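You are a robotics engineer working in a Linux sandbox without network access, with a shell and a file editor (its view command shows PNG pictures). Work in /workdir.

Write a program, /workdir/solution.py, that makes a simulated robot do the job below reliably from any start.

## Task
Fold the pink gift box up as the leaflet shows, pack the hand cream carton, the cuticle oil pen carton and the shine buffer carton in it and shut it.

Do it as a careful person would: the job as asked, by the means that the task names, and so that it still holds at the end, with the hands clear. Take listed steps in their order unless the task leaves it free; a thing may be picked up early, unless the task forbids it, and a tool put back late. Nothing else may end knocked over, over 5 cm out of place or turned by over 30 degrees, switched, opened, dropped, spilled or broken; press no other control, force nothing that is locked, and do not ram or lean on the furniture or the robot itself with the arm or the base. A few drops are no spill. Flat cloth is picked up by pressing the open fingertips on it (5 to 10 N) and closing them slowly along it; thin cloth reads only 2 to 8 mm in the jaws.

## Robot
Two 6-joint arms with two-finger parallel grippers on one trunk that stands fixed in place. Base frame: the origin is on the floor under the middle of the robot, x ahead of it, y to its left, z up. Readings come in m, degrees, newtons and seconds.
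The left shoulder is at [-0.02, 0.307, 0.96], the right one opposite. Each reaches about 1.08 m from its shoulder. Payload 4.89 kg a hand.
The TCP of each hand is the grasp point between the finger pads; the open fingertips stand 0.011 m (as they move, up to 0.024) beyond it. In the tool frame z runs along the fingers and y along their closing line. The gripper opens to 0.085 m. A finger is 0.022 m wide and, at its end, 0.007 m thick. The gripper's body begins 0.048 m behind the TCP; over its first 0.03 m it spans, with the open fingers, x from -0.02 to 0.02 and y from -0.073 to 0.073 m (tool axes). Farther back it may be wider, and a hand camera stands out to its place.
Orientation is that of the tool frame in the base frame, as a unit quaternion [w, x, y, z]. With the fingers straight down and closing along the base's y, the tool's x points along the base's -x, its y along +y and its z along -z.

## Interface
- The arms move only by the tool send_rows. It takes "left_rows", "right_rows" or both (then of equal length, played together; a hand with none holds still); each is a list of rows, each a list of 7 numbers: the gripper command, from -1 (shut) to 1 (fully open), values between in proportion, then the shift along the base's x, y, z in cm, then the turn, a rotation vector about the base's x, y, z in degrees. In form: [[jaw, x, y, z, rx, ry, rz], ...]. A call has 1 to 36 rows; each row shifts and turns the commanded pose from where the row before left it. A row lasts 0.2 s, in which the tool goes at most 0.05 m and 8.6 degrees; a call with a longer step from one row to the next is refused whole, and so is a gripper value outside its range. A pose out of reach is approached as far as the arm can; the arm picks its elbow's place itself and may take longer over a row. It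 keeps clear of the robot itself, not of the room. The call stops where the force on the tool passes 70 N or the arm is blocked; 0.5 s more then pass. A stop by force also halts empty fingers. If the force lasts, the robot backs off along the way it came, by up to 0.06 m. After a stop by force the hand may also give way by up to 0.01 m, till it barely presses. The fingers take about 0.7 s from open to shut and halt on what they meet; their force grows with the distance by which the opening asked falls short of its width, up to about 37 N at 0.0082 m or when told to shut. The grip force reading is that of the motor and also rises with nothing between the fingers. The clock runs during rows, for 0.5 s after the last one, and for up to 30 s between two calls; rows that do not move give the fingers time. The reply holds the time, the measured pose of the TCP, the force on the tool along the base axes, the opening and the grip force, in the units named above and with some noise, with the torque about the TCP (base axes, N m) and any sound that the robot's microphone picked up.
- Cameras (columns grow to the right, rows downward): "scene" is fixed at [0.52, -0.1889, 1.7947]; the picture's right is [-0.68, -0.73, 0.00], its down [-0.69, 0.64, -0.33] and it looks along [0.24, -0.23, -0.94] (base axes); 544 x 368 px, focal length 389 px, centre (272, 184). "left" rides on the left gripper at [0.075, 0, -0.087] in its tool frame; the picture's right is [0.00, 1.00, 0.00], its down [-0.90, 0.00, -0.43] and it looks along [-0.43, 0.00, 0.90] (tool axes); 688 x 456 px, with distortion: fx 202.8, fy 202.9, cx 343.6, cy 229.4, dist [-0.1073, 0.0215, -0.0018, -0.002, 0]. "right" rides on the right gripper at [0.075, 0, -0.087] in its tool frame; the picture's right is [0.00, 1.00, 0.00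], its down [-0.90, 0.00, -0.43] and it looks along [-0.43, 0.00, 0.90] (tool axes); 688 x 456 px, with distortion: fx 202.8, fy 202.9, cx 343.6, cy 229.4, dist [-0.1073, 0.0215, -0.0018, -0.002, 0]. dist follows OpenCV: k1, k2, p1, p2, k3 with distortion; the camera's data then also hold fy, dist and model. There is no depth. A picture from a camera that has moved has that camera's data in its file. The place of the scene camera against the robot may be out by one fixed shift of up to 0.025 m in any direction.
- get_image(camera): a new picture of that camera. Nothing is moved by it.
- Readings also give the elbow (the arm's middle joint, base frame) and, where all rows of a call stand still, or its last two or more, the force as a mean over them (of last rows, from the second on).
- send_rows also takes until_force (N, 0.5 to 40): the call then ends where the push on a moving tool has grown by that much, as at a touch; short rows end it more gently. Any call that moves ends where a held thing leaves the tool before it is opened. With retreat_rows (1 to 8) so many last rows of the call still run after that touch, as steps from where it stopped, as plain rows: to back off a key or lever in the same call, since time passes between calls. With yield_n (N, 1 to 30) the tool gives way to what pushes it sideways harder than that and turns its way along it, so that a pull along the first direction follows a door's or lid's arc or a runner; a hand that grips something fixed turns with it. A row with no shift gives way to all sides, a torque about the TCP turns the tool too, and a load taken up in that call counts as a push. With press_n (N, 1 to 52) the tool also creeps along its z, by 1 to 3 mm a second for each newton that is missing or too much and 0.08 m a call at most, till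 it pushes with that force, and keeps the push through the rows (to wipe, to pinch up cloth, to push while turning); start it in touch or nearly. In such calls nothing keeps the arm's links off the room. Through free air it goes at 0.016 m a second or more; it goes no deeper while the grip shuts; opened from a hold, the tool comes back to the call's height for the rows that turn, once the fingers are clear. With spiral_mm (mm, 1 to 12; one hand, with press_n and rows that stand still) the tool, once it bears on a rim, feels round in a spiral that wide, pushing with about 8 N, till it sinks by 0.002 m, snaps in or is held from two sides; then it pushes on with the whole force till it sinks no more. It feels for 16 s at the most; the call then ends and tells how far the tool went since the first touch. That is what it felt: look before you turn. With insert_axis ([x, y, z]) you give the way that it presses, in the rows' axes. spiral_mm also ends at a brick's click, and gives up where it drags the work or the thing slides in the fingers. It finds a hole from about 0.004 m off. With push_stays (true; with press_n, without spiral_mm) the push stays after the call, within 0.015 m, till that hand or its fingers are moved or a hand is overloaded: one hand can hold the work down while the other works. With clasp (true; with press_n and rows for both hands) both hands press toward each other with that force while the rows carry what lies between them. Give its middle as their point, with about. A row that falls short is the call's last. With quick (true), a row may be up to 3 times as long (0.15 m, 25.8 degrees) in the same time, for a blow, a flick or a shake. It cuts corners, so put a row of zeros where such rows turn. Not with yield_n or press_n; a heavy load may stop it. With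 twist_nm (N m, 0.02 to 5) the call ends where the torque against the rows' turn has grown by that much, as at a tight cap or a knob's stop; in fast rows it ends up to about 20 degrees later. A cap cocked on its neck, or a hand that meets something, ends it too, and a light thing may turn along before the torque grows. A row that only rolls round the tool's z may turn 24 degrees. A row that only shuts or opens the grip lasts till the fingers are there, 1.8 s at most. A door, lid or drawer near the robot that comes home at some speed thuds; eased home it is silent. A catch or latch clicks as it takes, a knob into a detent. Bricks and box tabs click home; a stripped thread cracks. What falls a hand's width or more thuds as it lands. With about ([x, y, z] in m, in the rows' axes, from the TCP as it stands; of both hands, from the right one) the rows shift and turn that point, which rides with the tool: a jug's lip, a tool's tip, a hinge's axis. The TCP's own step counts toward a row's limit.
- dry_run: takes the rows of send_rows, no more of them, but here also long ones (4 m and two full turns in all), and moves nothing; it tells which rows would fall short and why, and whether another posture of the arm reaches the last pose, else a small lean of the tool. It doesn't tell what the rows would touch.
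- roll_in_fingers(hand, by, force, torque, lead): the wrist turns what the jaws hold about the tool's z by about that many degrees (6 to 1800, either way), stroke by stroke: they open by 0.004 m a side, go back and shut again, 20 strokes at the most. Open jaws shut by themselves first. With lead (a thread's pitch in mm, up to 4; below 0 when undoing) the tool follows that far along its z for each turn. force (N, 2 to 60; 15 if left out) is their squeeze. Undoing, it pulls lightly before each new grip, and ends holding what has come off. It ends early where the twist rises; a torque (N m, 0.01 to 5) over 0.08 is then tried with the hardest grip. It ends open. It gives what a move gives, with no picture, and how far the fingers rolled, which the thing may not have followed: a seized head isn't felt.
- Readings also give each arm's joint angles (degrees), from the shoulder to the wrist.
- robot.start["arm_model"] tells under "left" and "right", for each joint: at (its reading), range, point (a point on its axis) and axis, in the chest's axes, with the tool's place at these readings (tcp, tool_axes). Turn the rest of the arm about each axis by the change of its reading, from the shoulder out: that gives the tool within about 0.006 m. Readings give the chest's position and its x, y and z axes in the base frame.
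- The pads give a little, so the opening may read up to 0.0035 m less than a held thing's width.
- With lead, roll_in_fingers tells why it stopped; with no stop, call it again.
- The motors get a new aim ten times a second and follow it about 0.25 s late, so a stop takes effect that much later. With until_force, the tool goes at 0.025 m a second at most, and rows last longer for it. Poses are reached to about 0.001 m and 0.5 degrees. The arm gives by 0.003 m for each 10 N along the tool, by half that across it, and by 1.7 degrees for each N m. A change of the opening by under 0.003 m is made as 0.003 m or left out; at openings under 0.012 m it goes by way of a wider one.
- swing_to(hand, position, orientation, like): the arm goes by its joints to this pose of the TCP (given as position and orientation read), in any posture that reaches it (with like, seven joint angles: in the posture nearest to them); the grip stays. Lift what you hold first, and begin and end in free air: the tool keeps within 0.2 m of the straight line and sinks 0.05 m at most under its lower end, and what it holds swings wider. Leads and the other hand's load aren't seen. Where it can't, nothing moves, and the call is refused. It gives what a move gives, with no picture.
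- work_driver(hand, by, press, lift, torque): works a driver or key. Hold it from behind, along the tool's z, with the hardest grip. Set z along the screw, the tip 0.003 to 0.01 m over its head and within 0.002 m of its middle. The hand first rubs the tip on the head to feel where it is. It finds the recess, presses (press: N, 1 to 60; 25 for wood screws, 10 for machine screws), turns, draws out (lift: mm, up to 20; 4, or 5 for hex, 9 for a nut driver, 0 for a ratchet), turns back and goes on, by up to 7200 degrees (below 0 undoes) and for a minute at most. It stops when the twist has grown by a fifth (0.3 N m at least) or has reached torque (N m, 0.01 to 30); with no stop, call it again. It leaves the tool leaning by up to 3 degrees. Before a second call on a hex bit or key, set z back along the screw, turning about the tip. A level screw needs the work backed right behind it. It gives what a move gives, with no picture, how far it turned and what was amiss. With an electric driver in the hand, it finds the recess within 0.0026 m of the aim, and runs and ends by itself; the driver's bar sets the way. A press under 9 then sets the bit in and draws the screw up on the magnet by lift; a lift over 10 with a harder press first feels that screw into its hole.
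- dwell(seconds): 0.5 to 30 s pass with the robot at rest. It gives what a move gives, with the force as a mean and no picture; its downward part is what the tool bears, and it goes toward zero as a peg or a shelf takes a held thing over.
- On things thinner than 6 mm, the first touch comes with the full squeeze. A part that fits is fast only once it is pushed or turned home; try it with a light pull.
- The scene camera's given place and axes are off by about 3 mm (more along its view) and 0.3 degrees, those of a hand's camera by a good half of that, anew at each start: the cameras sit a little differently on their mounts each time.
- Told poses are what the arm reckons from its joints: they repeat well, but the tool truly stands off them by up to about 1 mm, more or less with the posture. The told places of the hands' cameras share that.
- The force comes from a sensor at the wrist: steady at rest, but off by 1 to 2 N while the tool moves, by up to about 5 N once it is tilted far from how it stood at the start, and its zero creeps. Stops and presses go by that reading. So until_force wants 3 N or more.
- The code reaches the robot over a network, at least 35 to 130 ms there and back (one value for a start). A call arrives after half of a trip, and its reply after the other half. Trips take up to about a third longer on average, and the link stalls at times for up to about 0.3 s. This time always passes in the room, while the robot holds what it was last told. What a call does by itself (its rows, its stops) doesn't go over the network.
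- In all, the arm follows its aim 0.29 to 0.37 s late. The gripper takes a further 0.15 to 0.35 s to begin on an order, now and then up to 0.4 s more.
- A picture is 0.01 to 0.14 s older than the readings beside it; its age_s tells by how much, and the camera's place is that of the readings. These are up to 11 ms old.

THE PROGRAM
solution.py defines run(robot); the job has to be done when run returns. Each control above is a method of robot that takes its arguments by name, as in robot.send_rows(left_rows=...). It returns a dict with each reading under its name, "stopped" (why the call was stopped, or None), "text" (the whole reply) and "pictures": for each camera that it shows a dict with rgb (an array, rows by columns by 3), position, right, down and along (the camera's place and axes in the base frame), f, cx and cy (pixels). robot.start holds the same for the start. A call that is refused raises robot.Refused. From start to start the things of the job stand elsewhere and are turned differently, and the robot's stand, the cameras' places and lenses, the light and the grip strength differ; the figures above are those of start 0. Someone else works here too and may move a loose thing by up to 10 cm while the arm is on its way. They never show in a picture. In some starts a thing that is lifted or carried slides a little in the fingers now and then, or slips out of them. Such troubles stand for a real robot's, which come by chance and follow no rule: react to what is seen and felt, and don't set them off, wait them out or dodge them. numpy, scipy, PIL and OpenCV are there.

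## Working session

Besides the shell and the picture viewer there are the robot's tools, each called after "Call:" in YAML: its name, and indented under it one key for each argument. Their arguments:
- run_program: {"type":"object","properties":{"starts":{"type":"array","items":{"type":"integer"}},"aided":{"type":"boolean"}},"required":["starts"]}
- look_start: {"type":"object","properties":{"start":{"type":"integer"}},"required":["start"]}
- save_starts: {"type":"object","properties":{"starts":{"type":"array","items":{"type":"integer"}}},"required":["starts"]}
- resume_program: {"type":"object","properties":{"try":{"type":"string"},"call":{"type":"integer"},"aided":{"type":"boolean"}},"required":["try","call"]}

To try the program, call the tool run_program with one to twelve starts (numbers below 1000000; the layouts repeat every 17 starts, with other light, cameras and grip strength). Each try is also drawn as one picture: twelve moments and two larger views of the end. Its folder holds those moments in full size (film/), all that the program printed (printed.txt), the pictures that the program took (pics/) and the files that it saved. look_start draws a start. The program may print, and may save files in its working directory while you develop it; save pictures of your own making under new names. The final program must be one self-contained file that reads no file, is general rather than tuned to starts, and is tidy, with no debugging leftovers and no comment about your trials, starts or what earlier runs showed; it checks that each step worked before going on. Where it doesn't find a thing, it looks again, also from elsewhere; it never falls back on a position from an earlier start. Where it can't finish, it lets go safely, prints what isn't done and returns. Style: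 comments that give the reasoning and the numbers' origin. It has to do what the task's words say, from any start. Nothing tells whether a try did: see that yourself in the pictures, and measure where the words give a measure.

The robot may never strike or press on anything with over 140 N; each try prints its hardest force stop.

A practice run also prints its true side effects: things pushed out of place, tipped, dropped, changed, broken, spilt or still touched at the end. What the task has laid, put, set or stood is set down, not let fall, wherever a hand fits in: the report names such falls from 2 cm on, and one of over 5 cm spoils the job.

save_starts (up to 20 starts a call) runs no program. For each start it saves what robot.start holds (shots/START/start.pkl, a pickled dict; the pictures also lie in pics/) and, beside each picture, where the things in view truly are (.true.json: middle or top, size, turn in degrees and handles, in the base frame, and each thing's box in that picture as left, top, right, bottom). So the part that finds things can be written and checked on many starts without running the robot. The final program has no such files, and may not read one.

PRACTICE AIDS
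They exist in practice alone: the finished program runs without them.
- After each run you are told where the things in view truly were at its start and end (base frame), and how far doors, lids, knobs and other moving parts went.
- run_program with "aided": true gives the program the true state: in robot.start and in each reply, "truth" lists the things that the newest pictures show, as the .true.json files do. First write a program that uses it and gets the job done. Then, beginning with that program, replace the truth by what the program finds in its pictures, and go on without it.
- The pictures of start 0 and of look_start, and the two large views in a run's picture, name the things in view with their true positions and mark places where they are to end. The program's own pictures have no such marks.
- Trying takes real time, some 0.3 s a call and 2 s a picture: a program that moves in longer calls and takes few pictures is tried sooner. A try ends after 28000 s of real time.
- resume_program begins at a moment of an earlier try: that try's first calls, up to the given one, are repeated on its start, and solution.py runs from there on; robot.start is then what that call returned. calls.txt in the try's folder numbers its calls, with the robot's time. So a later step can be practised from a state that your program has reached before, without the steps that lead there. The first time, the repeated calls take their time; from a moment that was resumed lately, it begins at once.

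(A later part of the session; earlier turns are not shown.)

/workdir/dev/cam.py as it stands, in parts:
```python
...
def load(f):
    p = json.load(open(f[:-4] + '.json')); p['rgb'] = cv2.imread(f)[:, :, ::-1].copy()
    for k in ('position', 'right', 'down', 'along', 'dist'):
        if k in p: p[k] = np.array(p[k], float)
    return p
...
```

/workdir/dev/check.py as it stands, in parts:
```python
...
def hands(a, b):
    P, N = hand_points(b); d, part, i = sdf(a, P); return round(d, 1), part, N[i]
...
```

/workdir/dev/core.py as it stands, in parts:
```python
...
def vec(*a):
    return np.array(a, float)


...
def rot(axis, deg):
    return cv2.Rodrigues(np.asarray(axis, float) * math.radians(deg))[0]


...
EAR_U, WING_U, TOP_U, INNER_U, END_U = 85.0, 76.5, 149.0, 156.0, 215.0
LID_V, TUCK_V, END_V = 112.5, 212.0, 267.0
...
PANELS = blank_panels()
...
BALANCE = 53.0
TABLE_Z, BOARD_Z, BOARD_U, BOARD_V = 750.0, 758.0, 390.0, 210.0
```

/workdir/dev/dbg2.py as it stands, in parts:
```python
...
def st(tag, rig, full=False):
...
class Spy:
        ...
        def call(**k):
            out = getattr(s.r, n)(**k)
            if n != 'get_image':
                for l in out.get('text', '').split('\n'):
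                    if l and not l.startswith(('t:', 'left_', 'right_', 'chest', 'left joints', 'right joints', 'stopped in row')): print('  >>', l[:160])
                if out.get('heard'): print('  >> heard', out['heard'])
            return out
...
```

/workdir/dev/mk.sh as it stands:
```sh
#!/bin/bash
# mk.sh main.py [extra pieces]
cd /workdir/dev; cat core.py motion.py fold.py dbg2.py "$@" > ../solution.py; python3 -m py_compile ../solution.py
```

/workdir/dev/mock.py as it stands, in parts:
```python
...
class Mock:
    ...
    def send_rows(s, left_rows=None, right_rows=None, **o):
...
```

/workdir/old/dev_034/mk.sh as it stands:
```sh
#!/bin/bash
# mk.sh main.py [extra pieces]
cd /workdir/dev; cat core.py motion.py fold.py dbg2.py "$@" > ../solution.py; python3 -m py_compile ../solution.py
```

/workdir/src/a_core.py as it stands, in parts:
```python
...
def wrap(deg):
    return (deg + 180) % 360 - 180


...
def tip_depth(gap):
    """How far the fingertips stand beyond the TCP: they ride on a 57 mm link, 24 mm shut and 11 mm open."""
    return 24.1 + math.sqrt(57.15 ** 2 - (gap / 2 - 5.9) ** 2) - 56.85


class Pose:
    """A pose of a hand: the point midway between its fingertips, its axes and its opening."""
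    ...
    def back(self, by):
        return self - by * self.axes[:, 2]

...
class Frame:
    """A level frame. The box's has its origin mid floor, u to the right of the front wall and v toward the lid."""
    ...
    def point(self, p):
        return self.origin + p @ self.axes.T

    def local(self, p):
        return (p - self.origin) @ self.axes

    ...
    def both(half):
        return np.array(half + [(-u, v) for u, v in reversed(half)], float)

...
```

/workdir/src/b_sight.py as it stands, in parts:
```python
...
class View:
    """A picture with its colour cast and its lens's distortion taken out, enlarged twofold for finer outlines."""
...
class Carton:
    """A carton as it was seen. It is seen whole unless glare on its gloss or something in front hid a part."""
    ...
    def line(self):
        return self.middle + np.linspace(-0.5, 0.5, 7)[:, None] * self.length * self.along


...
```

```bash
cd /workdir; cat > src/c_hand.py <<'E'


# ---------------------------------------------------------------------------------------------------------------
# The hands
# ---------------------------------------------------------------------------------------------------------------

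class Trouble(Exception):
    """A step did not work out."""


# From the arm model: an arm reaches as long as its wrist, 280 behind the fingertips, is within 920 of its first axis.
WRIST, REACH = 280.0, 905.0


class Hand:
    """One arm with its gripper and camera. Its poses are in the base frame."""

    def __init__(self, robot, side):
        self.robot, self.side, self.name, self.reply = robot, side, SIDES[side], robot.start
        self.shoulder = vec(60, -420 * side, 960)
        self.gap = 1000 * self.reading("finger_gap")
        self.mount = np.zeros(6)
        self.duty = None  # the pose in which it keeps the box still, if it does

    def reading(self, what):
        return np.array(self.reply[f"{self.name}_{what}"])

    @property
    def pose(self):
        w, x, y, z = self.reading("orientation")
        axes = Rotation.from_quat([x, y, z, w]).as_matrix()
        return Pose(1000 * self.reading("position") + axes[:, 2] * tip_depth(self.gap), axes, self.gap)

    def reaches(self, pose):
        return np.linalg.norm(pose.back(WRIST).tip - self.shoulder) < REACH

    def view(self):
        return View(self.robot.get_image(camera=self.name)["pictures"][self.name], self.mount)

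    def rows(self, path, pace):
        """Rows of at most `pace` mm and 8 degrees that lead from the present pose through `path`."""
        rows, last = [], self.pose
        for pose in path:
            shift = pose.tcp - last.tcp
            turn = np.degrees(Rotation.from_matrix(pose.axes @ last.axes.T).as_rotvec())
            count = max(1, math.ceil(np.linalg.norm(shift) / pace), math.ceil(np.linalg.norm(turn) / 8))
            for gap in np.linspace(last.gap, pose.gap, count + 1)[1:]:
                rows.append([float(x) for x in (gap / 42.5 - 1, *shift / count / 10, *turn / count)])
            last = pose
        return rows

    def still(self, count, gap):
        return [[float(gap) / 42.5 - 1] + [0.0] * 6] * count

    def send(self, rows, **options):
        """Plays the rows, 36 to a call. Tells why they were stopped, if they were."""
        for i in range(0, len(rows), 36):
            part = rows[i:i + 36]
            try:
                self.reply = self.robot.send_rows(**{f"{self.name}_rows": part}, **options)
            except self.robot.Refused as refusal:
                raise Trouble(f"a move of the {self.name} hand was refused: {refusal}") from refusal
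            self.gap = (part[-1][0] + 1) * 42.5
            if self.reply["stopped"]:
                return self.reply["stopped"]
        return None

    def move(self, *path, pace=40):
        stopped = self.send(self.rows(path, pace))
        # A crease's push bends the arm by up to 4 mm; much more means that it was blocked or out of reach.
        if stopped or np.linalg.norm(self.pose.tip - path[-1].tip) > 12:
            raise Trouble(f"the {self.name} hand did not get to its place: {stopped or 'out of reach'}")

    def feel(self, *path, force, pace=5):
        """Follows the path until the hand meets something with that force. Tells whether it did."""
        return bool(self.send(self.rows(path, pace), until_force=force))

    def press(self, direction, force, rows, path=(), stay=False):
        """Pushes in `direction` with `force`: for so many rows where it is, then along `path`."""
        stopped = self.send(self.still(rows, self.gap) + self.rows(path, 3), press_n=force,
                            insert_axis=[float(x) for x in direction], push_stays=stay)
        if stopped:
            raise Trouble(f"the {self.name} hand was stopped while pressing: {stopped}")

    def grip(self, gap):
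        self.send(self.still(1, gap))

    def wait(self, seconds):
        self.reply = self.robot.dwell(seconds=seconds)

    def holds(self):
        """Open jaws read no force; a carton between them gives about 10 N."""
        return self.reading("grasp_force") > 3
E
cat > src/d_push.py <<'E'


# ---------------------------------------------------------------------------------------------------------------
# Pushing the flat blank about. Points of the plane are complex numbers here.
# ---------------------------------------------------------------------------------------------------------------

# Points on the right half's edges where a fingertip has room, with the direction into the card.
EDGES = [(15 + END_V * 1j, -1j), (40 + END_V * 1j, -1j), (72.5 + 232j, -1), (129 + 172j, -1), (132 + 80j, -1),
         (192 + 47.5j, -1j), (END_U + 32j, -1), (END_U, -1), (END_U - 32j, -1), (192 - 47.5j, 1j), (132 - 80j, -1),
         (68 + FRONT_V * 1j, 1j), (28 + FRONT_V * 1j, 1j)]
EDGES += [(-np.conj(point), -np.conj(normal)) for point, normal in EDGES]
# The blank's mean distance from its balance point: the arm at which friction resists its turning.
FRICTION_ARM = 135.0
PUSH_LENGTHS = vec(0, 3, 6, 10, 15, 22, 30, 42, 56, 72, 90, 110, 135, 160)


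def flat(p):
    return p[..., 0] + 1j * p[..., 1]


def clearance_map():
    """The distance from the flat blank, on a grid of 2 mm with the middle of its floor at [250, 250]."""
    free = np.ones((500, 500), np.uint8)
    for _, _, _, outline in PANELS.values():
        cv2.fillConvexPoly(free, np.round(outline / 2 + 250).astype(np.int32), 0)
    return 2 * cv2.distanceTransform(free, cv2.DIST_L2, 5)


CLEARANCE = clearance_map()


def clearance(points):
    """How far points, given in the blank's frame, are from it."""
    return CLEARANCE[tuple(np.clip(part / 2 + 250, 0, 499).astype(int) for part in (points.imag, points.real))]


def plan_push(blank, station, board, obstacles, hands):
    """The first of up to three pushes that bring the blank nearest to the station.

    A fingertip that pushes within 20 degrees of an edge's normal does not slide on it (the friction is about 0.6).
    The blank then moves along the force and turns by the force's moment over FRICTION_ARM squared.
    Gives the hand, the way of the point of contact and the direction into the card, or None if nothing helps.
    """
    arms, normals = np.repeat(np.array(EDGES), 3, axis=0).T[..., None]
    arms = arms - BALANCE * 1j
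    forces = normals * np.exp(1j * np.radians(np.tile([-20, 0, 20], len(EDGES))))[:, None]
    spins = (arms.conj() * forces).imag / FRICTION_ARM ** 2 + 1e-9
    turns = np.exp(1j * spins * PUSH_LENGTHS / abs(forces + 1j * spins * arms))
    shifts = forces * (turns - 1) / (1j * spins)

    start, heading = flat(blank.point(BALANCE * V)), flat(blank.axes[:, 0])
    goal, goal_heading = flat(station.point(BALANCE * V)), flat(station.axes[:, 0])
    tips = vec(END_U, -END_U, END_U, -END_U, 63, -63) + 1j * (vec(47, 47, -47, -47, END_V, END_V) - BALANCE)

    def on_board(points):
        return (points - flat(board.origin)) / flat(board.axes[:, 0])

    def room(place, facing):
        """How far the blank keeps from the cartons, and from the leaflet that stands just behind the board."""
        rear = on_board(place[..., None] + facing[..., None] * tips).imag.max(-1)
        near = clearance((obstacles - place[..., None]) / facing[..., None] + BALANCE * 1j).min(-1, initial=99)
        return np.minimum(near, BOARD_V + 20 - rear)

    least_room = min(14, room(np.array(start), np.array(heading)) - 2)
    places, facings, costs, firsts = np.array([start]), np.array([heading]), np.zeros(1), None
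    best_cost, best = np.inf, None
    for _ in range(3):
        place = places[:, None, None] + facings[:, None, None] * shifts
        facing = facings[:, None, None] * turns
        finger = place + facing * (arms - 15 * normals)
        # Each hand keeps to its own side, clear of the other one; upright it reaches 10 mm less than REACH.
        right = finger[..., :1].imag < goal.imag
        fine = abs(finger - np.where(right, flat(hands[1].shoulder), flat(hands[-1].shoulder))) < REACH - 10
        fine &= abs(finger[..., None] - obstacles).min(-1, initial=99) > 45
        fine &= (room(place, facing) > least_room) & (on_board(place).imag > 90 - BOARD_V)
        fine = np.logical_and.accumulate(fine, axis=2) & (PUSH_LENGTHS > 0)
        off = (place - goal) / goal_heading
        miss = np.sqrt(np.maximum(abs(off.real) - 8, 0) ** 2 + off.imag ** 2
                       + (FRICTION_ARM * np.angle(facing / goal_heading)) ** 2)
        # Few and short pushes are preferred, for the model's error grows with both.
        cost = costs[:, None, None] + 4 + 0.08 * PUSH_LENGTHS + 0 * miss
        total = np.where(fine, cost + miss, np.inf)
        kept = np.unravel_index(np.argsort(total, axis=None)[:min(150, fine.sum())], total.shape)
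        if not len(kept[0]):
            break
        firsts = np.column_stack(kept[1:]) if firsts is None else firsts[kept[0]]
        places, facings, costs = place[kept], facing[kept], cost[kept]
        if total[kept][0] < best_cost:
            best_cost, best = total[kept][0], firsts[0]
    if best is None:
        return None
    push, length = best
    way = start + heading * (shifts + turns * arms)[push, :length + 1]
    normal = heading * normals[push, 0]
    hand = hands[1 if (way[0] - 15 * normal).imag < goal.imag else -1]
    return hand, [vec(p.real, p.imag, BOARD_Z) for p in way], vec(normal.real, normal.imag, 0)
E
cat > /tmp/ps.py <<'E'
import json,glob,time,sys,types
for f in ('a_core','b_sight','d_push'): exec(open('/workdir/src/%s.py'%f).read())
REACH=905
H={s:types.SimpleNamespace(shoulder=vec(60,-420*s,960),side=s) for s in (1,-1)}
BO=[(843,-396),(835,-347),(840,-298),(844,-276),(840,-350),(840,-292),(842,-325),(838,-291),(844,-279),(840,-313),(840,-248),(889,-223),(833,-299),(884,-310),(893,-230),(840,-268),(840,-299)]
rng=np.random.default_rng(int(sys.argv[1]))
for s in range(17):
    d=json.load(open(glob.glob(f'/workdir/shots/{s}/pics/*scene.true.json')[0])); d=d if isinstance(d,list) else d['things']; T={t['name']:t for t in d}
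    board=Frame(*BO[s],758,-90); y=min(-150,BO[s][1]+390-195); st=Frame(BO[s][0]-210+81.5,y,759.5,-90)
    b=T['pink gift box']; F=Frame(b['centre'][0]*1000,b['centre'][1]*1000,759.5,b['yaw'])
    if len(sys.argv)>2: 
        c=F.point(53*V); yaw=rng.uniform(-180,180); F=Frame(*(c-rot(Z,yaw)@(53*V))[:2],759.5,yaw)
    obs=np.concatenate([flat(Carton(n,np.array(T[n]['centre'])*1000,100,T[n]['yaw']).line()) for n in list(CARTONS)[1:]])
    c=rng.uniform(110,160); cof=53j+complex(*rng.normal(0,8,2)); log=[]; t0=time.time(); y0=F.yaw
    for k in range(14):
        M=Frame(*(F.origin+rng.normal(0,.7,3))[:2],759.5,F.yaw+rng.normal(0,.2)); e=st.local(M.origin); dy=wrap(M.yaw-st.yaw)
        if abs(e[0])<18 and abs(e[1])<4 and abs(dy)<2.5: break
        p=plan_push(M,st,board,obs,H)
        if p is None: log.append('NONE'); break
        h,way,n=p; r=flat(F.axes[:,0]); z=flat(F.origin)+r*cof; arm=(flat(way[0])+1j*flat(n)*rng.uniform(-9,9)-z)/r; L=0
        for a,b in zip(way,way[1:]):
            for _ in range(5):
                dp=flat(b-a)/5/r; A=np.eye(2)+np.outer([-arm.imag,arm.real],[-arm.imag,arm.real])/c**2; f=complex(*np.linalg.solve(A,[dp.real,dp.imag]))
                z+=r*f; r*=np.exp(1j*(arm.conjugate()*f).imag/c**2); L+=abs(dp)
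        o=z-r*cof; F=Frame(o.real,o.imag,759.5,np.degrees(np.angle(r))); log.append('%s%d'%('RL'[h.side<0],L))
    print(s,'%.0f'%y0,' '.join(log),'err %.0f %.0f %.1f'%(e[0],e[1],dy),'t%.1f'%((time.time()-t0)/max(1,len(log))))
E
python3 /tmp/ps.py 0; python3 /tmp/ps.py 1 r
```

```text
0 -71 R134 R14 R41 err 5 1 0.6 t0.2
1 -106 R134 R89 L14 err 7 1 -0.2 t0.2
2 -90 R159 L55 err -3 2 -0.6 t0.2
3 -106 R159 R41 L21 err 2 -0 0.1 t0.2
4 -118 R134 R134 R41 R71 L14 err 2 1 -0.7 t0.2
5 -105 R134 R41 R109 L14 err 8 3 -0.5 t0.2
6 -49 R159 R55 R41 err 8 1 2.4 t0.2
7 -133 R14 R9 L134 R109 L14 R41 err 2 -3 0.3 t0.1
8 -128 R71 R159 R109 L109 err 8 -2 0.2 t0.1
9 -91 R159 L29 err 4 -3 -1.1 t0.1
10 -91 R55 L29 err 7 -1 0.1 t0.1
11 -91 R109 L71 L21 R29 err 9 3 0.5 t0.2
12 -112 R159 R9 R71 err 10 -2 0.8 t0.1
13 -89 R159 R21 err 4 1 0.2 t0.2
14 -75 R109 R41 err 2 -1 1.0 t0.2
15 -91 R41 R89 R9 err 6 0 -0.7 t0.2
16 21 R159 R109 L89 L89 R159 L14 err -7 -1 -0.1 t0.2
0 4 R159 R159 R159 R71 L9 err -5 4 1.3 t0.2
1 41 R159 R159 R159 L109 R55 R89 L14 err 0 -1 0.4 t0.2
2 151 R134 L159 R159 NONE err 30 -29 -54.8 t0.1
3 55 R159 L159 L134 R159 R109 err -1 3 0.4 t0.1
4 99 R159 L159 L159 R159 R159 L71 R134 L14 err 1 -2 0.5 t0.2
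5 146 R134 R159 R134 R159 R21 err 4 1 -0.7 t0.2
6 -113 L109 R159 L41 L29 err 2 -3 -1.1 t0.1
7 -85 R159 L41 L55 R14 err -1 4 0.2 t0.1
8 135 R159 L159 R159 L134 R159 R41 err -5 -1 1.3 t0.1
9 22 R159 R159 R134 R14 R134 err -0 -1 0.9 t0.2
10 -2 R134 R159 R159 err -1 -1 1.3 t0.2
11 -21 R134 R109 R109 err 2 2 -0.3 t0.1
12 -8 R159 R159 R134 L21 err 2 -2 1.4 t0.2
13 132 R159 L159 L159 R159 R21 R109 L14 err -6 -1 -1.0 t0.1
14 -38 R71 R55 R159 L14 err 4 3 0.8 t0.2
15 12 R159 R134 L134 R89 R14 err -7 2 -1.0 t0.2
16 -27 R159 L109 R55 err 8 -0 0.8 t0.2
```

```bash
cd /workdir; python3 - <<'E'
s=open('src/d_push.py').read()
s=s.replace("""    least_room = min(14, room(np.array(start), np.array(heading)) - 2)
""","""    least_room = min(14, room(np.array(start), np.array(heading)) - 2)
    least_depth = min(90 - BOARD_V, on_board(start).imag - 2)  # or it might tip over the board's front edge
""").replace("(on_board(place).imag > 90 - BOARD_V)","(on_board(place).imag > least_depth)")
open('src/d_push.py','w').write(s)
E
python3 /tmp/ps.py 1 r | grep -c NONE; python3 /tmp/ps.py 2 r | grep NONE
ls src
```

```text
0
a_core.py
b_sight.py
c_hand.py
d_push.py
```

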